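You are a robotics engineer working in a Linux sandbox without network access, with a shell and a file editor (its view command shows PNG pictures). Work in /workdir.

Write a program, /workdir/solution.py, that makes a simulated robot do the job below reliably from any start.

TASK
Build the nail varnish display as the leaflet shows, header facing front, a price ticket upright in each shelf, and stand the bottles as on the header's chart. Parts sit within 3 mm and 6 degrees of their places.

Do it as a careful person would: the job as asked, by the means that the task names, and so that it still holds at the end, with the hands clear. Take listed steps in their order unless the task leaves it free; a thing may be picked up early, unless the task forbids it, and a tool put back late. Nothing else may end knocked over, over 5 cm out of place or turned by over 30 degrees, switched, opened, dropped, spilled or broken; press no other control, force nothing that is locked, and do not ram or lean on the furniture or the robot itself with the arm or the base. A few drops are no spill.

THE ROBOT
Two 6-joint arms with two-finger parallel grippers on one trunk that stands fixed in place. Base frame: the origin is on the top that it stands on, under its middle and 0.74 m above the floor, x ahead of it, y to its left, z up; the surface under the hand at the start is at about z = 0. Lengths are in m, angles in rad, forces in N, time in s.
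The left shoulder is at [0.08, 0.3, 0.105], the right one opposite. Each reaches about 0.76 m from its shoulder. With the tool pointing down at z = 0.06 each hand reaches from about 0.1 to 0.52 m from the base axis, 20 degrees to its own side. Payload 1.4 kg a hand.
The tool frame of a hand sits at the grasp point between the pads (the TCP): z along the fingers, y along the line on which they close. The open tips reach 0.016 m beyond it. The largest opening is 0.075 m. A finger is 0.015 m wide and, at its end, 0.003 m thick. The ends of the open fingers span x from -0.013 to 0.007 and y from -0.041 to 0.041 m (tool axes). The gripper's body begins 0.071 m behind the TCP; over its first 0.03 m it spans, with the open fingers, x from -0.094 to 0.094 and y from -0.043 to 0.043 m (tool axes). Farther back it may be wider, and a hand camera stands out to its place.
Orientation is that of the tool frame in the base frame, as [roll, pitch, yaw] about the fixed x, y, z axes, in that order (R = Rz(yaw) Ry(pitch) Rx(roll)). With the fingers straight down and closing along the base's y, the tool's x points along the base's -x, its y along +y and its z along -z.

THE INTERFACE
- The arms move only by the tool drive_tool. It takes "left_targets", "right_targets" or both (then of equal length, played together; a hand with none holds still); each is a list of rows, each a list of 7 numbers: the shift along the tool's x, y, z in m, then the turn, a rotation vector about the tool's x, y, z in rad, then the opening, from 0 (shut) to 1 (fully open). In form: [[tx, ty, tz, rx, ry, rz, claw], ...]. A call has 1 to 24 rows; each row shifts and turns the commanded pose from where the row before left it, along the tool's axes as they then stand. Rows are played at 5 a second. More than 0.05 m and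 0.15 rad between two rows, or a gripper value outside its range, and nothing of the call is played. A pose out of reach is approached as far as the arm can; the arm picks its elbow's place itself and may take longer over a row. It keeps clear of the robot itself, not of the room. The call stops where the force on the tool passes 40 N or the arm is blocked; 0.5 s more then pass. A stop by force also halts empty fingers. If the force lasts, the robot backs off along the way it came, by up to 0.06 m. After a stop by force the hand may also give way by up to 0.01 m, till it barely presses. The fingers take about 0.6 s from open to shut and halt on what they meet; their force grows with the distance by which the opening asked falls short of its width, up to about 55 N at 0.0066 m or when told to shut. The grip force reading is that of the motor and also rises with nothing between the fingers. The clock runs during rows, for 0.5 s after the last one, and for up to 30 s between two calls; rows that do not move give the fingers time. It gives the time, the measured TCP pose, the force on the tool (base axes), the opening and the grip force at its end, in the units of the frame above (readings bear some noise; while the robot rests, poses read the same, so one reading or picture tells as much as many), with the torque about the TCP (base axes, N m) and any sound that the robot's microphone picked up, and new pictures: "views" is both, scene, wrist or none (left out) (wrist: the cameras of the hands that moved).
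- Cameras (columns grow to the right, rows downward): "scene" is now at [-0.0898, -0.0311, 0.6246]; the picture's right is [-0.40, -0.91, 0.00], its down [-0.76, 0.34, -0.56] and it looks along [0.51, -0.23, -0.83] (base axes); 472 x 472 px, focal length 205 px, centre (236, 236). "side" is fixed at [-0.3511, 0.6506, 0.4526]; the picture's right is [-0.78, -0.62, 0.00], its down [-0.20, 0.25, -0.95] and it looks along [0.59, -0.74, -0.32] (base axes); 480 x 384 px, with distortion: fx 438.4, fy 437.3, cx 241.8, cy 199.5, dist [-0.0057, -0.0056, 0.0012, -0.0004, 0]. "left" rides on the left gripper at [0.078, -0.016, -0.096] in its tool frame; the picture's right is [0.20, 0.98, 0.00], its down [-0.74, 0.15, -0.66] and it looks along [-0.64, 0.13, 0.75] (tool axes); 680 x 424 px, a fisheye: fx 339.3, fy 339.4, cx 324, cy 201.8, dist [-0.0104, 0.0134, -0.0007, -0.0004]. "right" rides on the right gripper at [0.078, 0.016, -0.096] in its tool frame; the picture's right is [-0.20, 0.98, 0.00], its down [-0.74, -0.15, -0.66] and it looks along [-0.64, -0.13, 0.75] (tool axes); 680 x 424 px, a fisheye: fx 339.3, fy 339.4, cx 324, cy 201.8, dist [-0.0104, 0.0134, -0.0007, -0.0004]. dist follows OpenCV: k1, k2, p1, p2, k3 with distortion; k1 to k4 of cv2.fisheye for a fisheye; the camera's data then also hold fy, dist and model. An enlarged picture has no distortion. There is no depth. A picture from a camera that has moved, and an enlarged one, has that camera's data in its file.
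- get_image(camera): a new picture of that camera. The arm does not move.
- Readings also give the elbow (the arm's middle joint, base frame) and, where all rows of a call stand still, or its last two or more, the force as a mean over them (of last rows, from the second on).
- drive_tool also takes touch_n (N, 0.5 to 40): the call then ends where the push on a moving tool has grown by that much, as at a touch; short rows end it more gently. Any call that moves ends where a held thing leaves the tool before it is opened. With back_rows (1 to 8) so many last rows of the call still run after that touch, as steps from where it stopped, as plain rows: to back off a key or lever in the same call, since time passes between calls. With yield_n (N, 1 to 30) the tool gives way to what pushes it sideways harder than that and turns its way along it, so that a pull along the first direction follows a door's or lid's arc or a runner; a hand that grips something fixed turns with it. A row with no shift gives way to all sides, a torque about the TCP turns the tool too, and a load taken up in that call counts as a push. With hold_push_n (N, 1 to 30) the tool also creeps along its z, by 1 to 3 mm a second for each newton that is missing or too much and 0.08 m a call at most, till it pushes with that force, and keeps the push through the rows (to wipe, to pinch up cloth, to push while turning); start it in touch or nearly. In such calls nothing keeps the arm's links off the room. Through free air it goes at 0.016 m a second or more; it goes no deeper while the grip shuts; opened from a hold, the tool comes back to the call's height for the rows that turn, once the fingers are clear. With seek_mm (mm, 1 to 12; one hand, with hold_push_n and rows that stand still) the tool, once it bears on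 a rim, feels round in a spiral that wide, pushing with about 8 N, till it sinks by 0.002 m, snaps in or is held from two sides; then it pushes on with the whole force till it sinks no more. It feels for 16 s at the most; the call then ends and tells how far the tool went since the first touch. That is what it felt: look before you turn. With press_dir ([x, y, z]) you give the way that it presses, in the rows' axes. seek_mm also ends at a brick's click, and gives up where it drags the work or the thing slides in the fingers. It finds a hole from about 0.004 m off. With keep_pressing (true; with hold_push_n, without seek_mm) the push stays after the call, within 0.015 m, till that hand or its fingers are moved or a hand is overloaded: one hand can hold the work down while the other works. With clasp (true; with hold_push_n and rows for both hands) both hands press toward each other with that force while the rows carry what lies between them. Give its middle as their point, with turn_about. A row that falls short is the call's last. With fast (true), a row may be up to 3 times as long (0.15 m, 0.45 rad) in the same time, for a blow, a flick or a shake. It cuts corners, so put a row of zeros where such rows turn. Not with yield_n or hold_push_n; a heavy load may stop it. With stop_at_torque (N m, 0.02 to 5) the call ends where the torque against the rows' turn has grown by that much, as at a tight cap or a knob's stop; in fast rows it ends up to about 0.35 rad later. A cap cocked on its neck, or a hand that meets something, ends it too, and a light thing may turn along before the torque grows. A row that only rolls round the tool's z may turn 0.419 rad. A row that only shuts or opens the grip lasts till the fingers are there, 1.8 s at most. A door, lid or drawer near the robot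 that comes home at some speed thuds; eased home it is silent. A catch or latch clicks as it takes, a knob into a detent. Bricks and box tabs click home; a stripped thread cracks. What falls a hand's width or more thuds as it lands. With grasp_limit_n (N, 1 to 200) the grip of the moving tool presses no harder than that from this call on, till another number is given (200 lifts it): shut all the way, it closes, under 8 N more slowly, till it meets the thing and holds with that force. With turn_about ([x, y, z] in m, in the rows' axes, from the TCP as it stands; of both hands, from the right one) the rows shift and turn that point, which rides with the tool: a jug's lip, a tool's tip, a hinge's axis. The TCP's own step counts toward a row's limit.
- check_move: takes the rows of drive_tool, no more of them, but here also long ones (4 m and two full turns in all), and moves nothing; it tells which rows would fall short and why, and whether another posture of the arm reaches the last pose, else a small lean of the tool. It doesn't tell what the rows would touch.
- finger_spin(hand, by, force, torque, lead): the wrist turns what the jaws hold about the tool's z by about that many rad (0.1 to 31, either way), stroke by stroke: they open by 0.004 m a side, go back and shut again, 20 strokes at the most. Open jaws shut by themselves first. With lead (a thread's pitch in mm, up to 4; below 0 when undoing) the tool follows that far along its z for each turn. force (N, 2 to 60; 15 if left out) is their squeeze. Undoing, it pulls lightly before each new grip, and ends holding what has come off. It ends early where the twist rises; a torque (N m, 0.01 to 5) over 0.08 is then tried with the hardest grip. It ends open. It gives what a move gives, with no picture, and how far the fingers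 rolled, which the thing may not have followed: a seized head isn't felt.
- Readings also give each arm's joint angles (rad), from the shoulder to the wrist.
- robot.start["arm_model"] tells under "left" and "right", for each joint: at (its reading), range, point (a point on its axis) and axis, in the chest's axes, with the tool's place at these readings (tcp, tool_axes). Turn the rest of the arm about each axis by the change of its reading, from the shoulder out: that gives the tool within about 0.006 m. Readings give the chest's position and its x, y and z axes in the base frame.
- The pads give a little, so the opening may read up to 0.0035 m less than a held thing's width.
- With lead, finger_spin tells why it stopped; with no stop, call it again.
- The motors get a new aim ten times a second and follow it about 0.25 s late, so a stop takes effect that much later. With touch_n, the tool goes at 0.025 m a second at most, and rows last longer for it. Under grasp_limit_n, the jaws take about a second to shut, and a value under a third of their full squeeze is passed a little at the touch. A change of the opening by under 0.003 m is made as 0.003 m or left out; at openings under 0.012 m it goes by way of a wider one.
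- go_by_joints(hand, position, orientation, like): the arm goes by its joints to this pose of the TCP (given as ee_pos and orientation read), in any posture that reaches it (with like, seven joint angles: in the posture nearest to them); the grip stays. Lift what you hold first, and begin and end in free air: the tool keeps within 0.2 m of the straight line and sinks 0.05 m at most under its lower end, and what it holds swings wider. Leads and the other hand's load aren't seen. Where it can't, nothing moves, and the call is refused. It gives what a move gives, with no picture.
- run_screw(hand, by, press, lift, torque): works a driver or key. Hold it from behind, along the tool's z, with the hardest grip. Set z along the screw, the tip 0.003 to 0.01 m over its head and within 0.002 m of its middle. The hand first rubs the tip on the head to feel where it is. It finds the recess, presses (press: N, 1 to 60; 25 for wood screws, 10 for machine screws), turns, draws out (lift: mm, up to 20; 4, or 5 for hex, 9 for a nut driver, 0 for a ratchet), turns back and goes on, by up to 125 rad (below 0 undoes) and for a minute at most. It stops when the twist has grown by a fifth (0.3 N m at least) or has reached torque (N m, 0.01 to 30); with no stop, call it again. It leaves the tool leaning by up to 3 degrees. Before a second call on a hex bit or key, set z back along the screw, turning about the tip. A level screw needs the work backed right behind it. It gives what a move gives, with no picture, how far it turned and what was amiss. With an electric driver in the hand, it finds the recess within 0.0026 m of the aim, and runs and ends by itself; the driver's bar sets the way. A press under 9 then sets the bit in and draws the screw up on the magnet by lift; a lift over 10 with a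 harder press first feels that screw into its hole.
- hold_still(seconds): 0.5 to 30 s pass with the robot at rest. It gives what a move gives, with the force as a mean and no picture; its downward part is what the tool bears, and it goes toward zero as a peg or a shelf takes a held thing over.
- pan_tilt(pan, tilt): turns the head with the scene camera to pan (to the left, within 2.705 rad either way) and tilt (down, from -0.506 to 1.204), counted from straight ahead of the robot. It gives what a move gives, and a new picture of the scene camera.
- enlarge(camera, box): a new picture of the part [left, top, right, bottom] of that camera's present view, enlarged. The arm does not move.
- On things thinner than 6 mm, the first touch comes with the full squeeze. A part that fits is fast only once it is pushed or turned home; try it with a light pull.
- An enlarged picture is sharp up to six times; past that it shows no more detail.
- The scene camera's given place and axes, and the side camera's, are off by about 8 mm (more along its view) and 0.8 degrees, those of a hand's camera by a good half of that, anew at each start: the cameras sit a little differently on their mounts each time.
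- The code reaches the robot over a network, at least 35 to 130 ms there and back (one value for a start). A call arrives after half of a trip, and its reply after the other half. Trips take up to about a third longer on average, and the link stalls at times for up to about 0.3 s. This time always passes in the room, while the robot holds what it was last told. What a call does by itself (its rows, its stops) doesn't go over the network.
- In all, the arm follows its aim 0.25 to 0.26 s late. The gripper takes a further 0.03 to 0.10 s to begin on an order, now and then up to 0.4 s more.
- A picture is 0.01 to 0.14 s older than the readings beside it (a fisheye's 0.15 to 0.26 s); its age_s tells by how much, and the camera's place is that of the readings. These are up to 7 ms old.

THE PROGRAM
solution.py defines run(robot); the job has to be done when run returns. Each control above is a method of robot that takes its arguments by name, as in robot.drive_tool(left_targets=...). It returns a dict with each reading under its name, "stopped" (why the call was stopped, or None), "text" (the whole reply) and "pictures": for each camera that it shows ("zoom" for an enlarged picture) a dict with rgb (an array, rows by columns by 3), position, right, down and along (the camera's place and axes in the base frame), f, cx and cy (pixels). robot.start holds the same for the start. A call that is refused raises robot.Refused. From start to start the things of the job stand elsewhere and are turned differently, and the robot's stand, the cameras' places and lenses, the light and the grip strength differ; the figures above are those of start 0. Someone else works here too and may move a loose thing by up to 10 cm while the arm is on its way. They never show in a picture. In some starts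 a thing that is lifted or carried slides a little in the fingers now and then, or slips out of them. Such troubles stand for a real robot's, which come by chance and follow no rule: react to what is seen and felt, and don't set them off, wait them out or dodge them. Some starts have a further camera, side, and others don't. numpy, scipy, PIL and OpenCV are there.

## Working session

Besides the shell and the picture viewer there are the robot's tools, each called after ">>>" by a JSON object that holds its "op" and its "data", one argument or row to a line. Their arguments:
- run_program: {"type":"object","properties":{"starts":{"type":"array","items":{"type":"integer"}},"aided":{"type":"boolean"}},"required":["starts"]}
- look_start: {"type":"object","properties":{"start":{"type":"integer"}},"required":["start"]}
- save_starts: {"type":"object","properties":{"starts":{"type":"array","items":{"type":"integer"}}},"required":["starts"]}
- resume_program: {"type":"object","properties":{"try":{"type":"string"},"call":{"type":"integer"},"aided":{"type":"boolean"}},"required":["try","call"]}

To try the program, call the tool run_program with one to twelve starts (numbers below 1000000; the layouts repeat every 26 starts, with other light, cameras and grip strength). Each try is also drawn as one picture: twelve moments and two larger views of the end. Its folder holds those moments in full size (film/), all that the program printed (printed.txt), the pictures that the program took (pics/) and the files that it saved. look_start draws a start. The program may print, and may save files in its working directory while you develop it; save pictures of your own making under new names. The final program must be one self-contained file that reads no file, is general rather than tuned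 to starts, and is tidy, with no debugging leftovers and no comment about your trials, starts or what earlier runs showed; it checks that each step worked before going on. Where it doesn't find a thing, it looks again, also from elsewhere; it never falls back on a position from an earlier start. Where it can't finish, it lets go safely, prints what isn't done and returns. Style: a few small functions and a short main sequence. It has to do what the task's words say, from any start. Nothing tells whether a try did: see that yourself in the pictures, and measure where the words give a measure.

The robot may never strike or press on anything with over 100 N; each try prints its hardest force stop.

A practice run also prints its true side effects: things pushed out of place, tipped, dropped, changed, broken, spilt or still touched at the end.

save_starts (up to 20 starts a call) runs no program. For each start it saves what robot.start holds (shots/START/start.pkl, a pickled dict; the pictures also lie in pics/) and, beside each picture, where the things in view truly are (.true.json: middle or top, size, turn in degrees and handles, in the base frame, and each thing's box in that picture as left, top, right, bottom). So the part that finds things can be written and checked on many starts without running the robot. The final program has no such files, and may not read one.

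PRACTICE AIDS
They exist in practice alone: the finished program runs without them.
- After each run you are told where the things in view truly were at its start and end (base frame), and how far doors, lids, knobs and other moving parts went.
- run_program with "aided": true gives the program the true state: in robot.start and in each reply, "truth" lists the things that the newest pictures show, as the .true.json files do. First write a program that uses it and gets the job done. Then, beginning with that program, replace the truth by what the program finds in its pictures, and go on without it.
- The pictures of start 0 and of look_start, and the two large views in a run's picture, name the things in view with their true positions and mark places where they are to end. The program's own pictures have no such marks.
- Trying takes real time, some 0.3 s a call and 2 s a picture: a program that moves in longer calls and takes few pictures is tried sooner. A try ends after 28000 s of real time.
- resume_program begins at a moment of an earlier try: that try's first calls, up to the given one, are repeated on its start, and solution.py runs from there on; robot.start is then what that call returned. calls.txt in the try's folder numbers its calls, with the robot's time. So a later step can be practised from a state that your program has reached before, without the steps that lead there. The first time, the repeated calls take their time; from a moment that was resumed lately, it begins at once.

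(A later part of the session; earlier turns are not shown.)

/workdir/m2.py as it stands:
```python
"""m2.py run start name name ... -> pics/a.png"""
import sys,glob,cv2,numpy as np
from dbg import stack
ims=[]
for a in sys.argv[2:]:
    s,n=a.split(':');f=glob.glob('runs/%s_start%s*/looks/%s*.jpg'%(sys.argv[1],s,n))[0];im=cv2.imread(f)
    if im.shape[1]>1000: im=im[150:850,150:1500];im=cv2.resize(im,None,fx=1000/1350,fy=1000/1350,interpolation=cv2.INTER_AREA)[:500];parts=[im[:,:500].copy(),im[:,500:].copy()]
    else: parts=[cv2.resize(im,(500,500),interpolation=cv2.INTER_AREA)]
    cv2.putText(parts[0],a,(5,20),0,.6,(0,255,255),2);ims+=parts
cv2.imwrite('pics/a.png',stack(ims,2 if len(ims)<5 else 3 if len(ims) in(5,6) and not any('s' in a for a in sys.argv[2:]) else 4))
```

>>> {"op": "run_program", "data": {
  "starts": [157,158,164,165,170,145,146,147],
  "aided": true
}}

```text
start 157: the program ran to its end; ended at 15 s after 17 calls; force stops 0; side effects: none; picture: runs/027_start157/film.png
truly, at the start (base frame, m): black display base middle [0.247, -0.011, 0.013], turned 2.0 degrees; purple stepped side middle [0.414, -0.15, 0.062], turned -91.0 degrees; purple stepped side middle [0.413, -0.206, 0.062], turned -91.0 degrees; white shelf bar middle [0.426, -0.009, 0.008], turned 66.0 degrees; white shelf bar middle [0.329, 0.237, 0.008], turned -84.0 degrees; white shelf bar middle [0.413, 0.242, 0.008], turned -91.0 degrees; pink header card middle [0.524, 0.226, 0.074], turned -91.0 degrees; yellow price ticket middle [0.356, -0.356, 0.023], turned -97.0 degrees; yellow price ticket middle [0.406, -0.362, 0.023], turned -97.0 degrees; yellow price ticket middle [0.455, -0.369, 0.023], turned -97.0 degrees; red nail varnish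 middle [0.301, -0.264, 0.033], turned 61.0 degrees; pink nail varnish middle [0.155, -0.179, 0.033], turned -95.0 degrees; orange nail varnish middle [0.207, -0.377, 0.033], turned -156.0 degrees; yellow nail varnish middle [0.281, -0.151, 0.033], turned -82.0 degrees; green nail varnish middle [0.198, -0.151, 0.033], turned -101.0 degrees; teal nail varnish middle [0.186, -0.307, 0.033], turned -103.0 degrees
truly, at the end (base frame, m): black display base middle [0.247, -0.011, 0.013], turned 2.0 degrees; purple stepped side middle [0.414, -0.15, 0.062], turned -91.0 degrees; purple stepped side middle [0.413, -0.206, 0.062], turned -91.0 degrees; white shelf bar middle [0.426, -0.009, 0.008], turned 66.0 degrees; white shelf bar middle [0.329, 0.237, 0.008], turned -84.0 degrees; white shelf bar middle [0.413, 0.242, 0.008], turned -91.0 degrees; pink header card middle [0.524, 0.226, 0.074], turned -91.0 degrees; yellow price ticket middle [0.356, -0.356, 0.023], turned -97.0 degrees; yellow price ticket middle [0.406, -0.362, 0.023], turned -97.0 degrees; yellow price ticket middle [0.455, -0.369, 0.023], turned -97.0 degrees; red nail varnish middle [0.301, -0.264, 0.033], turned 61.0 degrees; pink nail varnish middle [0.155, -0.179, 0.033], turned -95.0 degrees; orange nail varnish middle [0.207, -0.377, 0.033], turned -156.0 degrees; yellow nail varnish middle [0.281, -0.151, 0.033], turned -82.0 degrees; green nail varnish middle [0.198, -0.151, 0.033], turned -101.0 degrees; teal nail varnish middle [0.186, -0.307, 0.033], turned -103.0 degrees

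start 158: the program ran to its end; ended at 14 s after 20 calls; force stops 0; side effects: none; picture: runs/027_start158/film.png
truly, at the start (base frame, m): black display base middle [0.31, -0.213, 0.013], turned 0.0 degrees; purple stepped side middle [0.436, -0.379, 0.062], turned -92.0 degrees; purple stepped side middle [0.435, -0.435, 0.062], turned -92.0 degrees; white shelf bar middle [0.115, -0.061, 0.008], turned 80.0 degrees; white shelf bar middle [0.264, -0.033, 0.008], turned 27.0 degrees; white shelf bar middle [0.524, -0.159, 0.008], turned -32.0 degrees; pink header card middle [0.41, 0.036, 0.074], turned -95.0 degrees; yellow price ticket middle [0.397, -0.504, 0.023], turned -106.0 degrees; yellow price ticket middle [0.446, -0.518, 0.023], turned -106.0 degrees; yellow price ticket middle [0.494, -0.531, 0.023], turned -106.0 degrees; red nail varnish middle [0.344, -0.502, 0.033], turned -112.0 degrees; pink nail varnish middle [0.142, -0.354, 0.033], turned -69.0 degrees; orange nail varnish middle [0.148, -0.587, 0.033], turned -118.0 degrees; yellow nail varnish middle [0.31, -0.347, 0.033], turned 96.0 degrees; green nail varnish middle [0.149, -0.257, 0.033], turned -57.0 degrees; teal nail varnish middle [0.297, -0.547, 0.033], turned -114.0 degrees
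truly, at the end (base frame, m): black display base middle [0.31, -0.213, 0.013], turned 0.0 degrees; purple stepped side middle [0.436, -0.379, 0.062], turned -92.0 degrees; purple stepped side middle [0.435, -0.435, 0.062], turned -92.0 degrees; white shelf bar middle [0.115, -0.061, 0.008], turned 80.0 degrees; white shelf bar middle [0.264, -0.033, 0.008], turned 27.0 degrees; white shelf bar middle [0.524, -0.159, 0.008], turned -32.0 degrees; pink header card middle [0.41, 0.036, 0.074], turned -95.0 degrees; yellow price ticket middle [0.397, -0.504, 0.023], turned -106.0 degrees; yellow price ticket middle [0.446, -0.518, 0.023], turned -106.0 degrees; yellow price ticket middle [0.494, -0.531, 0.023], turned -106.0 degrees; red nail varnish middle [0.344, -0.502, 0.033], turned -112.0 degrees; pink nail varnish middle [0.142, -0.354, 0.033], turned -69.0 degrees; yellow nail varnish middle [0.31, -0.347, 0.033], turned 96.0 degrees; green nail varnish middle [0.149, -0.257, 0.033], turned -57.0 degrees; teal nail varnish middle [0.297, -0.547, 0.033], turned -114.0 degrees; blue nail varnish middle [0.228, -0.513, 0.033], turned -120.0 degrees

start 164: the program ran to its end; ended at 19 s after 18 calls; force stops 0; side effects: none; picture: runs/027_start164/film.png
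truly, at the start (base frame, m): black display base middle [0.33, -0.307, 0.013], turned -83.0 degrees; purple stepped side middle [0.439, -0.472, 0.062], turned -97.0 degrees; purple stepped side middle [0.432, -0.528, 0.062], turned -97.0 degrees; white shelf bar middle [0.126, -0.109, 0.008], turned 35.0 degrees; white shelf bar middle [0.299, -0.049, 0.008], turned -102.0 degrees; white shelf bar middle [0.392, -0.043, 0.008], turned -98.0 degrees; pink header card middle [0.544, -0.166, 0.074], turned -78.0 degrees; yellow price ticket middle [0.382, -0.636, 0.023], turned -87.0 degrees; yellow price ticket middle [0.432, -0.633, 0.023], turned -87.0 degrees; yellow price ticket middle [0.482, -0.63, 0.023], turned -87.0 degrees; red nail varnish middle [0.296, -0.559, 0.033], turned -88.0 degrees; pink nail varnish middle [0.173, -0.564, 0.033], turned -106.0 degrees; orange nail varnish middle [0.278, -0.731, 0.033], turned -75.0 degrees; yellow nail varnish middle [0.311, -0.448, 0.033], turned -110.0 degrees; green nail varnish middle [0.186, -0.382, 0.033], turned -76.0 degrees; teal nail varnish middle [0.334, -0.61, 0.033], turned -82.0 degrees
truly, at the end (base frame, m): black display base middle [0.33, -0.307, 0.013], turned -83.0 degrees; purple stepped side middle [0.439, -0.472, 0.062], turned -97.0 degrees; purple stepped side middle [0.432, -0.528, 0.062], turned -97.0 degrees; white shelf bar middle [0.126, -0.109, 0.008], turned 35.0 degrees; white shelf bar middle [0.299, -0.049, 0.008], turned -102.0 degrees; white shelf bar middle [0.392, -0.043, 0.008], turned -98.0 degrees; pink header card middle [0.544, -0.166, 0.074], turned -78.0 degrees; yellow price ticket middle [0.382, -0.636, 0.023], turned -87.0 degrees; yellow price ticket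 middle [0.432, -0.633, 0.023], turned -87.0 degrees; yellow price ticket middle [0.482, -0.63, 0.023], turned -87.0 degrees; red nail varnish middle [0.296, -0.559, 0.033], turned -88.0 degrees; pink nail varnish middle [0.173, -0.564, 0.033], turned -106.0 degrees; orange nail varnish middle [0.278, -0.731, 0.033], turned -75.0 degrees; yellow nail varnish middle [0.311, -0.448, 0.033], turned -110.0 degrees; green nail varnish middle [0.186, -0.382, 0.033], turned -76.0 degrees; teal nail varnish middle [0.334, -0.61, 0.033], turned -82.0 degrees

start 165: the program ran to its end; ended at 19 s after 19 calls; force stops 0; side effects: none; picture: runs/027_start165/film.png
truly, at the start (base frame, m): black display base middle [0.338, -0.215, 0.013], turned -91.0 degrees; purple stepped side middle [0.417, -0.374, 0.062], turned -77.0 degrees; purple stepped side middle [0.429, -0.429, 0.062], turned -77.0 degrees; white shelf bar middle [0.144, -0.075, 0.008], turned 20.0 degrees; white shelf bar middle [0.204, 0.072, 0.008], turned 180.0 degrees; white shelf bar middle [0.365, 0.03, 0.008], turned -84.0 degrees; pink header card middle [0.482, -0.04, 0.074], turned -109.0 degrees; yellow price ticket middle [0.377, -0.555, 0.023], turned -102.0 degrees; yellow price ticket middle [0.426, -0.565, 0.023], turned -102.0 degrees; yellow price ticket middle [0.475, -0.576, 0.023], turned -102.0 degrees; red nail varnish middle [0.312, -0.47, 0.033], turned -93.0 degrees; pink nail varnish middle [0.188, -0.493, 0.033], turned -60.0 degrees; orange nail varnish middle [0.277, -0.619, 0.033], turned -119.0 degrees; yellow nail varnish middle [0.293, -0.349, 0.033], turned -106.0 degrees; green nail varnish middle [0.184, -0.275, 0.033], turned -48.0 degrees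; teal nail varnish middle [0.314, -0.572, 0.033], turned -80.0 degrees
truly, at the end (base frame, m): black display base middle [0.338, -0.215, 0.013], turned -91.0 degrees; purple stepped side middle [0.417, -0.374, 0.062], turned -77.0 degrees; purple stepped side middle [0.429, -0.429, 0.062], turned -77.0 degrees; white shelf bar middle [0.144, -0.075, 0.008], turned 20.0 degrees; white shelf bar middle [0.204, 0.072, 0.008], turned 180.0 degrees; white shelf bar middle [0.365, 0.03, 0.008], turned -84.0 degrees; pink header card middle [0.482, -0.04, 0.074], turned -109.0 degrees; yellow price ticket middle [0.377, -0.555, 0.023], turned -102.0 degrees; yellow price ticket middle [0.426, -0.565, 0.023], turned -102.0 degrees; yellow price ticket middle [0.475, -0.576, 0.023], turned -102.0 degrees; red nail varnish middle [0.312, -0.47, 0.033], turned -93.0 degrees; pink nail varnish middle [0.188, -0.493, 0.033], turned -60.0 degrees; orange nail varnish middle [0.277, -0.619, 0.033], turned -119.0 degrees; yellow nail varnish middle [0.293, -0.349, 0.033], turned -106.0 degrees; green nail varnish middle [0.184, -0.275, 0.033], turned -48.0 degrees; teal nail varnish middle [0.314, -0.572, 0.033], turned -80.0 degrees

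start 170: the program ran to its end; ended at 16 s after 19 calls; force stops 0; side effects: none; picture: runs/027_start170/film.png
truly, at the start (base frame, m): black display base middle [0.375, -0.329, 0.013], turned -178.0 degrees; purple stepped side middle [0.418, -0.464, 0.062], turned -87.0 degrees; purple stepped side middle [0.421, -0.52, 0.062], turned -87.0 degrees; white shelf bar middle [0.193, -0.16, 0.008], turned -153.0 degrees; white shelf bar middle [0.339, -0.093, 0.008], turned -92.0 degrees; white shelf bar middle [0.408, 0.024, 0.008], turned 86.0 degrees; pink header card middle [0.545, -0.165, 0.074], turned -56.0 degrees; yellow price ticket middle [0.398, -0.61, 0.023], turned -116.0 degrees; yellow price ticket middle [0.443, -0.632, 0.023], turned -116.0 degrees; yellow price ticket middle [0.488, -0.654, 0.023], turned -116.0 degrees; red nail varnish middle [0.304, -0.57, 0.033], turned -170.0 degrees; pink nail varnish middle [0.113, -0.498, 0.033], turned -96.0 degrees; orange nail varnish middle [0.125, -0.668, 0.033], turned 103.0 degrees; yellow nail varnish middle [0.184, -0.364, 0.033], turned -96.0 degrees; green nail varnish middle [0.258, -0.449, 0.033], turned -95.0 degrees; teal nail varnish middle [0.262, -0.557, 0.033], turned -85.0 degrees
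truly, at the end (base frame, m): black display base middle [0.375, -0.329, 0.013], turned -178.0 degrees; purple stepped side middle [0.418, -0.464, 0.062], turned -87.0 degrees; purple stepped side middle [0.421, -0.52, 0.062], turned -87.0 degrees; white shelf bar middle [0.193, -0.16, 0.008], turned -153.0 degrees; white shelf bar middle [0.339, -0.093, 0.008], turned -92.0 degrees; white shelf bar middle [0.408, 0.024, 0.008], turned 86.0 degrees; pink header card middle [0.545, -0.165, 0.074], turned -56.0 degrees; yellow price ticket middle [0.398, -0.61, 0.023], turned -116.0 degrees; yellow price ticket middle [0.443, -0.632, 0.023], turned -116.0 degrees; yellow price ticket middle [0.488, -0.654, 0.023], turned -116.0 degrees; red nail varnish middle [0.304, -0.57, 0.033], turned -170.0 degrees; pink nail varnish middle [0.113, -0.498, 0.033], turned -96.0 degrees; orange nail varnish middle [0.125, -0.668, 0.033], turned 103.0 degrees; yellow nail varnish middle [0.184, -0.364, 0.033], turned -96.0 degrees; green nail varnish middle [0.258, -0.449, 0.033], turned -95.0 degrees; teal nail varnish middle [0.262, -0.557, 0.033], turned -85.0 degrees

start 145: the program crashed; ended at 13 s after 7 calls; force stops 0; side effects: none; picture: runs/027_start145/film.png
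truly, at the start (base frame, m): black display base middle [0.342, -0.104, 0.013], turned -81.0 degrees; purple stepped side middle [0.423, -0.283, 0.062], turned -95.0 degrees; purple stepped side middle [0.418, -0.339, 0.062], turned -95.0 degrees; white shelf bar middle [0.15, 0.14, 0.008], turned -130.0 degrees; white shelf bar middle [0.159, -0.138, 0.008], turned 63.0 degrees; white shelf bar middle [0.617, 0.089, 0.008], turned 106.0 degrees; pink header card middle [0.496, 0.129, 0.074], turned -76.0 degrees; yellow price ticket middle [0.354, -0.407, 0.023], turned -107.0 degrees; yellow price ticket middle [0.402, -0.422, 0.023], turned -107.0 degrees; yellow price ticket middle [0.449, -0.436, 0.023], turned -107.0 degrees; red nail varnish middle [0.19, -0.312, 0.033], turned -115.0 degrees; pink nail varnish middle [0.213, -0.361, 0.033], turned -76.0 degrees; yellow nail varnish middle [0.296, -0.244, 0.033], turned -78.0 degrees; green nail varnish middle [0.247, -0.27, 0.033], turned -94.0 degrees; teal nail varnish middle [0.292, -0.38, 0.033], turned -94.0 degrees; blue nail varnish middle [0.323, -0.496, 0.033], turned 145.0 degrees
truly, at the end (base frame, m): black display base middle [0.342, -0.104, 0.013], turned -81.0 degrees; purple stepped side middle [0.423, -0.283, 0.062], turned -95.0 degrees; purple stepped side middle [0.418, -0.339, 0.062], turned -95.0 degrees; white shelf bar middle [0.15, 0.14, 0.008], turned -130.0 degrees; white shelf bar middle [0.159, -0.138, 0.008], turned 63.0 degrees; white shelf bar middle [0.617, 0.089, 0.008], turned 106.0 degrees; pink header card middle [0.496, 0.129, 0.074], turned -76.0 degrees; yellow price ticket middle [0.354, -0.407, 0.023], turned -107.0 degrees; yellow price ticket middle [0.402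, -0.422, 0.023], turned -107.0 degrees; yellow price ticket middle [0.449, -0.436, 0.023], turned -107.0 degrees; red nail varnish middle [0.19, -0.312, 0.033], turned -115.0 degrees; pink nail varnish middle [0.213, -0.361, 0.033], turned -76.0 degrees; orange nail varnish middle [0.159, -0.419, 0.033], turned -108.0 degrees; yellow nail varnish middle [0.296, -0.244, 0.033], turned -78.0 degrees; green nail varnish middle [0.247, -0.27, 0.033], turned -94.0 degrees; teal nail varnish middle [0.292, -0.38, 0.033], turned -94.0 degrees
Traceback (most recent call last):
  File "solution.py", line 10, in run
    save_world(w,'ready.pkl')
    ~~~~~~~~~~^^^^^^^^^^^^^^^
  File "/workdir/dbg.py", line 22, in save_world
    room=w.room;w.room=copy.copy(room);w.room.fields={};w.room.view=copy.copy(room.view);w.room.view.maps={};w.room.view.image=np.clip(room.view.image,0,255).astype(np.uint8)
                                       ^^^^^^^^^^^^^
AttributeError: 'NoneType' object has no attribute 'fields' and no __dict__ for setting new attributes

start 146: the program ran to its end; ended at 19 s after 18 calls; force stops 0; side effects: none; picture: runs/027_start146/film.png
truly, at the start (base frame, m): black display base middle [0.363, -0.202, 0.013], turned -90.0 degrees; purple stepped side middle [0.423, -0.348, 0.062], turned -87.0 degrees; purple stepped side middle [0.426, -0.404, 0.062], turned -87.0 degrees; white shelf bar middle [0.141, -0.107, 0.008], turned 20.0 degrees; white shelf bar middle [0.33, 0.045, 0.008], turned -83.0 degrees; white shelf bar middle [0.591, -0.16, 0.008], turned 135.0 degrees; pink header card middle [0.436, 0.001, 0.074], turned -64.0 degrees; yellow price ticket middle [0.371, -0.486, 0.023], turned -99.0 degrees; yellow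 price ticket middle [0.421, -0.494, 0.023], turned -99.0 degrees; yellow price ticket middle [0.47, -0.502, 0.023], turned -99.0 degrees; red nail varnish middle [0.287, -0.464, 0.033], turned -95.0 degrees; pink nail varnish middle [0.176, -0.406, 0.033], turned -95.0 degrees; orange nail varnish middle [0.356, -0.614, 0.033], turned -72.0 degrees; yellow nail varnish middle [0.202, -0.264, 0.033], turned 65.0 degrees; green nail varnish middle [0.159, -0.339, 0.033], turned -81.0 degrees; teal nail varnish middle [0.222, -0.475, 0.033], turned -89.0 degrees
truly, at the end (base frame, m): black display base middle [0.363, -0.202, 0.013], turned -90.0 degrees; purple stepped side middle [0.423, -0.348, 0.062], turned -87.0 degrees; purple stepped side middle [0.426, -0.404, 0.062], turned -87.0 degrees; white shelf bar middle [0.141, -0.107, 0.008], turned 20.0 degrees; white shelf bar middle [0.33, 0.045, 0.008], turned -83.0 degrees; white shelf bar middle [0.591, -0.16, 0.008], turned 135.0 degrees; pink header card middle [0.436, 0.001, 0.074], turned -64.0 degrees; yellow price ticket middle [0.371, -0.486, 0.023], turned -99.0 degrees; yellow price ticket middle [0.421, -0.494, 0.023], turned -99.0 degrees; yellow price ticket middle [0.47, -0.502, 0.023], turned -99.0 degrees; red nail varnish middle [0.287, -0.464, 0.033], turned -95.0 degrees; pink nail varnish middle [0.176, -0.406, 0.033], turned -95.0 degrees; orange nail varnish middle [0.356, -0.614, 0.033], turned -72.0 degrees; yellow nail varnish middle [0.202, -0.264, 0.033], turned 65.0 degrees; green nail varnish middle [0.159, -0.339, 0.033], turned -81.0 degrees; teal nail varnish middle [0.222, -0.475, 0.033], turned -89.0 degrees

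start 147: the program ran to its end; ended at 14 s after 18 calls; force stops 0; side effects: none; picture: runs/027_start147/film.png
truly, at the start (base frame, m): black display base middle [0.215, 0.123, 0.013], turned 6.0 degrees; purple stepped side middle [0.432, -0.02, 0.062], turned -107.0 degrees; purple stepped side middle [0.416, -0.073, 0.062], turned -107.0 degrees; white shelf bar middle [0.195, 0.341, 0.008], turned -108.0 degrees; white shelf bar middle [0.599, 0.287, 0.008], turned -76.0 degrees; white shelf bar middle [0.364, 0.369, 0.008], turned 94.0 degrees; pink header card middle [0.443, 0.192, 0.074], turned -112.0 degrees; yellow price ticket middle [0.355, -0.274, 0.023], turned -64.0 degrees; yellow price ticket middle [0.4, -0.252, 0.023], turned -64.0 degrees; yellow price ticket middle [0.445, -0.23, 0.023], turned -64.0 degrees; red nail varnish middle [0.347, -0.165, 0.033], turned -81.0 degrees; pink nail varnish middle [0.247, -0.159, 0.033], turned -80.0 degrees; orange nail varnish middle [0.167, -0.186, 0.033], turned -59.0 degrees; yellow nail varnish middle [0.311, -0.003, 0.033], turned -99.0 degrees; green nail varnish middle [0.169, -0.015, 0.033], turned 47.0 degrees; teal nail varnish middle [0.296, -0.183, 0.033], turned -115.0 degrees
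truly, at the end (base frame, m): black display base middle [0.215, 0.123, 0.013], turned 6.0 degrees; purple stepped side middle [0.432, -0.02, 0.062], turned -107.0 degrees; purple stepped side middle [0.416, -0.073, 0.062], turned -107.0 degrees; white shelf bar middle [0.195, 0.341, 0.008], turned -108.0 degrees; white shelf bar middle [0.599, 0.287, 0.008], turned -76.0 degrees; white shelf bar middle [0.364, 0.369, 0.008], turned 94.0 degrees; pink header card middle [0.443, 0.192, 0.074], turned -112.0 degrees; yellow price ticket middle [0.355, -0.274, 0.023], turned -64.0 degrees; yellow price ticket middle [0.4, -0.252, 0.023], turned -64.0 degrees; yellow price ticket middle [0.445, -0.23, 0.023], turned -64.0 degrees; red nail varnish middle [0.347, -0.165, 0.033], turned -81.0 degrees; pink nail varnish middle [0.247, -0.159, 0.033], turned -80.0 degrees; orange nail varnish middle [0.167, -0.186, 0.033], turned -59.0 degrees; yellow nail varnish middle [0.311, -0.003, 0.033], turned -99.0 degrees; green nail varnish middle [0.169, -0.015, 0.033], turned 47.0 degrees; teal nail varnish middle [0.296, -0.183, 0.033], turned -115.0 degrees
```

```bash
cd /workdir && for s in 157 145; do tail -9 runs/027_start$s/log.txt | cut -c1-170; done; tail -3 runs/027_start158/log.txt; rm -rf runs/027_*/w*.pkl
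```

```text
    take_stock(world)
    ~~~~~~~~~~^^^^^^^
  File "/workdir/dev.py", line 55, in g
    try: r=f(*a,**k)
           ~^^^^^^^^
  File "/workdir/core.py", line 1578, in take_stock
    raise Trouble('not found: ' + ', '.join(world.missing()))
core.Trouble: not found: side, header, ticket, bottle

    arm.glide(np.vstack([between(a, b, 22 * MM)[1:] for a, b in zip(corners, corners[1:])]), 0)
    ~~~~~~~~~^^^^^^^^^^^^^^^^^^^^^^^^^^^^^^^^^^^^^^^^^^^^^^^^^^^^^^^^^^^^^^^^^^^^^^^^^^^^^^^^^^
  File "/workdir/core.py", line 684, in glide
    self.play(np.where(self.guard_room(shaken)[:, None] > 0, shaken, path))
    ~~~~~~~~~^^^^^^^^^^^^^^^^^^^^^^^^^^^^^^^^^^^^^^^^^^^^^^^^^^^^^^^^^^^^^^
  File "/workdir/core.py", line 671, in play
    raise Trouble(f'the {self.name} arm cannot go there')
core.Trouble: the right arm cannot go there

    raise Trouble('not found: ' + ', '.join(world.missing()))
core.Trouble: not found: side, shelf, header, ticket, bottle
```

```bash
cd /workdir && head -2 runs/027_start157/log.txt | cut -c1-200; python3 m2.py 027 157:001s 158:001s; grep -h "in.*reach\|short" runs/027_start145/log.txt | head -3; python3 - <<'E'
import cv2
a=cv2.imread('/workdir/pics/a.png');cv2.imwrite('/workdir/pics/a.png',cv2.resize(a,None,fx=.7,fy=.7,interpolation=cv2.INTER_AREA))
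E
```

```text
   7   14 c8 TEXT right hand out of reach, approached as far as the arm can: row 2 (row 2: the arm can't take that pose from this posture; short by 0.019 m and 0.052 rad)
  55   14 c17 survey missing ['side']
   6   13 c7 TEXT right hand would fall short: row 2 (row 2: the arm can't take that pose from this posture; short by 0.024 m and 0.07 rad; another posture of the arm reaches the last pose)
```

View /workdir/pics/a.png

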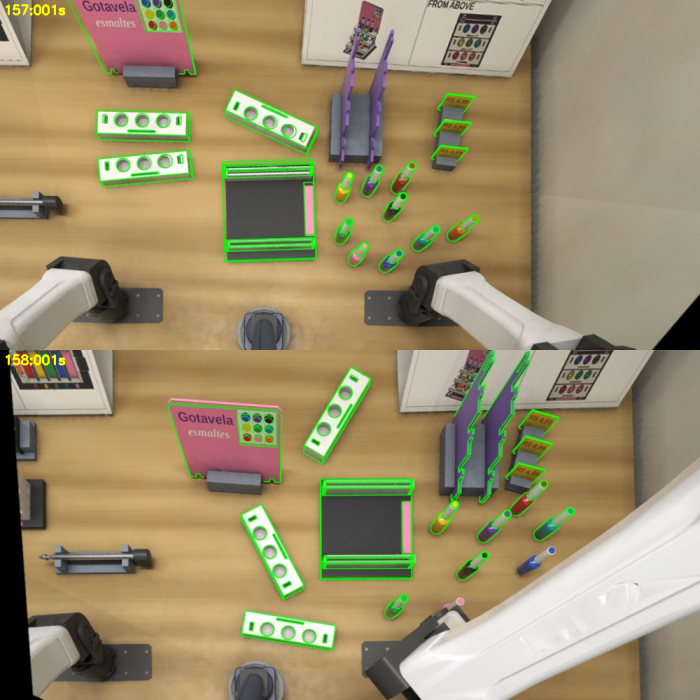

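```bash
cd /workdir; ls; wc -l src/*.py; ls runs
```

```text
__pycache__
ana1.py
ana2.py
ana3.py
ana4.py
bench.py
bench2.py
build.py
core.py
dbg.py
dev.py
dry.py
ed.py
exp1.py
feas.py
feas2.py
fit1.py
fit2.py
fit3.py
lay.py
lib.py
m2.py
mont.py
mos.py
o1.txt
o2.txt
off.py
off2.py
pics
plot.py
rect.py
resume.txt
runs
shots
solution.py
src
start0
sumr.py
surveys
sweepres.pkl
t1.py
t10.py
t11.py
t12.py
t13.py
t14.py
t15.py
t16.py
t17.py
t18.py
t19.py
t2.py
t20.py
t21.py
t22.py
t23.py
t24.py
t25.py
t26.py
t27.py
t28.py
t3.py
t4.py
t5.py
t6.py
t7.py
t8.py
t9.py
trk.py
  151 src/1_geometry.py
  145 src/2_parts.py
  226 src/3_vision.py
  196 src/4_arm.py
  354 src/5_world.py
  279 src/6_planner.py
  156 src/7_skills.py
  138 src/8_job.py
 1645 total
020_start19
021_start19
022_start19
023_start19
024_start104
024_start107
024_start108
024_start111
024_start117
024_start123
025_start19
026_start131
026_start132
026_start135
026_start136
026_start138
026_start139
026_start140
026_start141
026_start142
026_start144
027_start145
027_start146
027_start147
027_start157
027_start158
027_start164
027_start165
027_start170
```

```bash
cd /workdir; cat src/1_geometry.py src/2_parts.py
```

```text
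"""Builds the nail varnish display: sides, shelves, header, tickets, then the bottles.

Parts are found by fitting their known outlines to enlarged pictures. The display's base
also serves as the target on which arms and cameras are calibrated. Poses are 4x4 matrices
in the robot's base frame; the parts' drawings are in mm.
"""
import itertools

import cv2
import numpy as np
from scipy import ndimage
from scipy.linalg import block_diag
from scipy.optimize import least_squares, linear_sum_assignment
from scipy.spatial.transform import Rotation

MM, DEG = 1e-3, np.pi / 180
X, Y, Z = np.eye(3)
NO_BOXES = np.zeros((0, 15))
RANDOM = np.random.default_rng(0)


class Trouble(Exception):
    """A step did not work out; it may be tried again."""


# ---------------------------------------------------------------- geometry

def unit(v):
    return v / (np.linalg.norm(v, axis=-1, keepdims=True) + 1e-12)


def frame(place=(0, 0, 0), turn=(0, 0, 0)):
    """The pose, or poses, at a place with a rotation vector."""
    place, turn = np.broadcast_arrays(np.asarray(place, float), np.asarray(turn, float))
    pose = np.zeros(place.shape[:-1] + (4, 4))
    pose[..., :3, :3] = Rotation.from_rotvec(turn.reshape(-1, 3).copy()).as_matrix().reshape(place.shape + (3,))
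    pose[..., :3, 3], pose[..., 3, 3] = place, 1
    return pose


def twist(x):
    return frame(x[..., :3], x[..., 3:])


def inv(pose):
    return np.linalg.inv(pose)


def offset(a, b):
    """Shift and turn from pose a to pose b, in a's axes."""
    step = inv(a) @ b
    return np.r_[step[:3, 3], Rotation.from_matrix(step[:3, :3]).as_rotvec()]


def apply(pose, points):
    return np.asarray(points) @ np.swapaxes(pose[..., :3, :3], -1, -2) + (pose[..., None, :3, 3] if pose.ndim > 2 else pose[:3, 3])


def restated(covariance, pose):
    """A covariance of small shifts and turns, carried from a pose's own axes to those that the pose is given in."""
    axes = pose[:3, :3]
    carry = np.block([[axes, np.cross(pose[:3, 3], axes.T).T], [0 * axes, axes]])
    return carry @ covariance @ carry.T


def yaw_of(pose):
    return np.arctan2(pose[1, 0], pose[0, 0])


def distance(a, b):
    return np.linalg.norm(a[..., :3, 3] - b[..., :3, 3], axis=-1)


def raised(pose, height):
    return frame(Z * height) @ pose


def backed(tool, way):
    return tool @ frame(-Z * way)


def grid(*axes):
    """All combinations of the given values, one to a row."""
    return np.stack(np.meshgrid(*axes, indexing='ij'), -1).reshape(-1, len(axes)).astype(float)


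def span(reach, step):
    return np.arange(-int(reach / step), int(reach / step) + 1) * step


def pointing(places, heading, tilt, lean=0):
    """Tool poses: fingers down, tipped by tilt toward the heading and by lean sideways."""
    heading, tilt, lean = (np.asarray(a, float)[..., None] for a in (heading, tilt, lean))
    return frame(places, Z * heading) @ frame(turn=X * lean) @ frame(turn=Y * (np.pi - tilt))


def boxes_of(spans):
    """Boxes (rows of centre, half size and axes) from x0, x1, y0, y1, z0, z1 in mm."""
    spans = np.reshape(spans, (-1, 3, 2)) * MM
    return np.c_[spans.mean(2), abs(spans[..., 1] - spans[..., 0]) / 2, np.tile(np.eye(3).ravel(), (len(spans), 1))]


def placed(boxes, pose):
    return np.c_[apply(pose, boxes[:, :3]), boxes[:, 3:6], (pose[:3, :3] @ boxes[:, 6:].reshape(-1, 3, 3)).reshape(-1, 9)]


def in_box_axes(points, boxes):
    """Points (..., 3) as seen from each box: (..., boxes, 3)."""
    axes = boxes[:, 6:].reshape(-1, 3, 3)
    local = points @ np.hstack(axes) - np.einsum('ki,kij->kj', boxes[:, :3], axes).ravel()
    return local.reshape(points.shape[:-1] + (len(boxes), 3))


def in_batches(function, points):
    """Applies a function to many points, some thousands at a time."""
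    flat = points.reshape(-1, 3)
    return np.concatenate([function(some) for some in np.array_split(flat, len(flat) // 3000 + 1)]).reshape(points.shape[:-1])


def box_distance(points, boxes):
    """Distance from each point to the nearest box."""
    def measure(some):
        outside = np.maximum(abs(in_box_axes(some, boxes)) - boxes[:, 3:6], 0)
        return np.sqrt(np.einsum('...i,...i', outside, outside).min(-1))

    return in_batches(measure, points) if len(boxes) else np.ones(points.shape[:-1])


def behind_boxes(eye, points, boxes, grow):
    def hidden(some):
        start, half = in_box_axes(eye, boxes), boxes[:, 3:6] + grow
        ray = in_box_axes(some, boxes) - start + 1e-12
        a, b = (-half - start) / ray, (half - start) / ray
        enter, leave = np.minimum(a, b).max(-1), np.maximum(a, b).min(-1)
        return ((enter < leave) & (enter < 1) & (leave > 0)).any(1)

    return in_batches(hidden, points) if len(boxes) else np.zeros(points.shape[:-1], bool)


def behind_balls(eye, points, balls, grow):
    """Balls are rows of centre and radius; those round the eye itself hide nothing."""
    def hidden(some):
        ray, centre = some - eye, balls[:, :3] - eye
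        along, length = ray @ centre.T, (ray ** 2).sum(1)[:, None]
        share = np.clip(along / length, 0, 1)
        return ((centre ** 2).sum(1) - 2 * share * along + share ** 2 * length < (balls[:, 3] + grow) ** 2).any(1)

    balls = balls[np.linalg.norm(balls[:, :3] - eye, axis=1) > balls[:, 3] + 10 * MM]
    return in_batches(hidden, points)


# ---------------------------------------------------------------- the parts

class Shape:
    """A part's drawing: edges to look for, boxes that it fills, points that show its colour."""

    def __init__(self, tint=None, tinted=(), holder=()):
        self.tint, self.tinted, self.holder = tint, np.array(tinted) * MM, boxes_of(holder)
        self.edges, self.boxes, self.balls = np.zeros((0, 13)), NO_BOXES, np.zeros((0, 4))

    def edge(self, a, b, face, other_face, rounding=0):
        a, b = np.array(a, float), np.array(b, float)
        count = max(1, int(np.linalg.norm(b - a) / 2))
        rest = np.r_[unit(b - a), face, other_face, rounding * MM]
        self.edges = np.vstack([self.edges] + [np.r_[(a + (b - a) * (k + .5) / count) * MM, rest] for k in range(count)])

    def mark(self, points, face):
            self.edge(a, b, face, face)

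    def prism(self, outline, axis, low, high, rounding=0):
        """An anticlockwise outline drawn out along an axis; a third number thins that corner."""
        def corner(point, level):
            return np.insert(np.array(point[:2], float), axis, np.sign(level) * point[2] / 2 if point[2:] else level)

        def outward(a, b):
            return unit(np.insert([b[1] - a[1], a[0] - b[0]], axis, 0.))

        for before, a, b in zip(outline[-1:] + outline, outline, outline[1:] + outline[:1]):
            for level, face in ((high, np.eye(3)[axis]), (low, -np.eye(3)[axis])):
                self.edge(corner(a, level), corner(b, level), face, outward(a, b), rounding)
            if (a[0] - before[0]) * (b[1] - a[1]) > (a[1] - before[1]) * (b[0] - a[0]):
                self.edge(corner(a, low), corner(a, high), outward(before, a), outward(a, b), rounding)

    def fill(self, *spans):
        box = boxes_of(spans)[0]
        radius = box[3:6].min()
        counts = np.ceil(2 * (box[3:6] - radius) / max(radius, 14 * MM)).astype(int) + 1
        centres = box[:3] + grid(*(np.linspace(-h, h, n) for h, n in zip(box[3:6] - radius, counts)))
        self.boxes = np.vstack([self.boxes, box])
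        self.balls = np.vstack([self.balls, np.c_[centres, np.full(len(centres), radius)]])

    def block(self, x0, x1, y0, y1, z0, z1, rounding=0):
        self.fill(x0, x1, y0, y1, z0, z1)
        self.prism([(x0, y0), (x1, y0), (x1, y1), (x0, y1)], 2, z0, z1, rounding)


def rectangle(x, y, half_x, half_y, z):
    return [(x + i * half_x, y + j * half_y, z) for i, j in ((-1, -1), (1, -1), (1, 1), (-1, 1), (-1, -1))]


def arc(x, y, z, radius, start=0, end=360, pieces=24):
    return [(x + radius * np.cos(a), y + radius * np.sin(a), z) for a in np.linspace(start, end, pieces + 1) * DEG]


def base_shape():
    shape = Shape('pink', grid((-40, -20, 0, 20, 40), (-77,), (6,)))
    shape.block(-94.9, 94.9, -86.9, 86.9, 0, 6, 1.3)
    for x in (-70, 70):
        for wall, cap in ((-7.2, -83.7), (3, 79.7)):
            shape.block(x + wall, x + wall + 4.2, -79.7, 79.7, 6, 24.1, 1.3)
            shape.block(x - 7.2, x + 7.2, cap, cap + 4, 6, 24.8, 1.3)
    shape.mark(rectangle(0, -77.05, 50, 9.05, 6.45), Z)
    return shape


def side_shape():
    shape = Shape('purple', [(0, y, z) for y, top in ((-74, 22), (-50, 31), (-28, 48), (-4, 59), (18, 76), (42, 87), (75, 108))
                             for z in np.linspace(21, top, top // 25 + 1)], (-28, 28, -64, 64, -6, 18))
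    outline = [(-79, 2.5), (-76.5, 0), (76.5, 0), (79, 2.5), (79, 112), (73.1, 112), (71.5, 110.4), (71.5, 92),
               (67.5, 92), (67.5, 110.4), (65.9, 112), (60, 112)]
    for back, front, tab, z in ((60, 13, 42, 80), (13, -33, -4, 52), (-33, -79, -50, 24)):
        outline += [(back, z), (tab + 7, z), (tab + 7, z + 6.2), (tab + 4.5, z + 11.2, 2), (tab - 4.5, z + 11.2, 2),
                    (tab - 7, z + 6.2), (tab - 7, z), (front, z)]
        shape.fill(-2.5, 2.5, front, back, 0, z)
        shape.fill(-2, 2, tab - 6, tab + 6, z, z + 11)
    shape.fill(-2.5, 2.5, 60, 79, 0, 92)
    for y in (60, 71.5):
        shape.fill(-2.5, 2.5, y, y + 7.5, 92, 112)
    shape.prism(outline, 0, -2.5, 2.5)
    return shape


def shelf_shape():
    shape = Shape('white', grid((-80, -58, -20, 20, 58, 80), (-8, 16), (16,)))
    shape.block(-86, 86, -21.5, 21.5, 0, 16)
    shape.mark(rectangle(0, -15.5, 25.9, 1.7, 16), Z)
    for x in (-70, 70):
        shape.mark(rectangle(x, 6, 3.2, 7.7, 16), Z)
    for x in (-40, 0, 40):
        shape.mark(arc(x, 6, 14.8, 12.65, pieces=36), Z)
    return shape


def header_shape():
    shape = Shape('pink', [*grid((-75, -35, 5, 40, 75), [0], (40, 65)), *grid((-75, -57, -39, -21), [0], (79, 127))],
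                  (-53, 53, -18, 18, -6, 20))
    outline = [(-86, 0)]
    for x in (-70, 70):
        outline += [(x - 5.8, 0), (x - 3.3, 2.5), (x - 3.3, 8), (x + 3.3, 8), (x + 3.3, 2.5), (x + 5.8, 0)]
    shape.prism(outline + [(86, 0), (86, 129.6), (80.6, 135), (-80.6, 135), (-86, 129.6)], 1, -1.5, 1.5)
    shape.fill(-86, 86, -1.5, 1.5, 0, 135)
    for outline in [rectangle(48, 102.15, 30, 26.15, 0)] + [arc(x, z, 0, 7.2, pieces=16) for x, _, z in CHART / MM]:
        shape.mark([(x, -1.6, z) for x, z, _ in outline], -Y)
    return shape


def ticket_shape():
    shape = Shape('yellow', grid((-20, 0, 20), (0,), (17, 30)), (-17, 17, -25, 25, -6, 12))
    shape.prism([(-25, 2.4), (-22.6, 0), (22.6, 0), (25, 2.4), (25, 33.5), (-25, 33.5)], 1, -1, 1)
    shape.fill(-25, 25, -1, 1, 0, 33.5)
    return shape


def bottle_shape():
    """Drawn as it looks from its -y side; it is turned to face each camera."""
    shape = Shape('any', [(0, 0, 50)])
    lines = [arc(0, 0, 65.5, 7.14, 0, 180, 12), arc(0, 0, 66, 5.87), arc(0, 0, 37.6, 7.27, 195, 345, 10),
             arc(0, 0, 2.2, 11.8, 180, 360, 14), arc(0, 0, 30.9, 12, 0, 40, 4), arc(0, 0, 30.9, 12, 140, 180, 4)]
    for way in (-1, 1):
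        lines += [[(way * 7.27, 0, 39), (way * 7.14, 0, 65)], [(way * 12, 0, 3), (way * 12, 0, 30)]]
    for line in lines:
        shape.mark(line, (0, -.6, .8))
    shape.fill(-11, 11, -11, 11, 0, 37)
    shape.fill(-7, 7, -7, 7, 37, 66)
    return shape


# The chart's dots on the header, and the seats on the base in the leaflet's order: bottles from the back row on.
CHART = np.array([(x, -1.6, z) for z in (118.2, 102, 85.8) for x in (30, 48, 66)]) * MM
SHELVES = [(0, -56, 30), (0, -10, 58), (0, 36, 86)]
SEATS = {'side': [(-70, 0, 6), (70, 0, 6)], 'shelf': SHELVES, 'header': [(0, 69.5, 90)],
         'ticket': [(0, y - 15.5, z + 6) for _, y, z in SHELVES[::-1]],
         'bottle': [(x, y + 6, z + 6) for _, y, z in SHELVES[::-1] for x in (-40, 0, 40)]}
SEATS = {kind: frame(np.array(places) * MM) for kind, places in SEATS.items()}
SHAPES = {'base': base_shape(), 'side': side_shape(), 'shelf': shelf_shape(), 'header': header_shape(),
          'ticket': ticket_shape(), 'bottle': bottle_shape()}
COUNTS = {'base': 1, **{kind: len(seats) for kind, seats in SEATS.items()}}
STEPS = [(kind, number) for kind in SEATS for number in range(COUNTS[kind])]
VARNISH = np.vstack([grid((-3, 3), (-3, 3), [66]), grid((-5, 0, 5), [-11.5], (12, 20, 27))]) * MM  # where a bottle shows its colour


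def rest_height(kind):
    return 6 * MM if len(SHAPES[kind].holder) else 0
```

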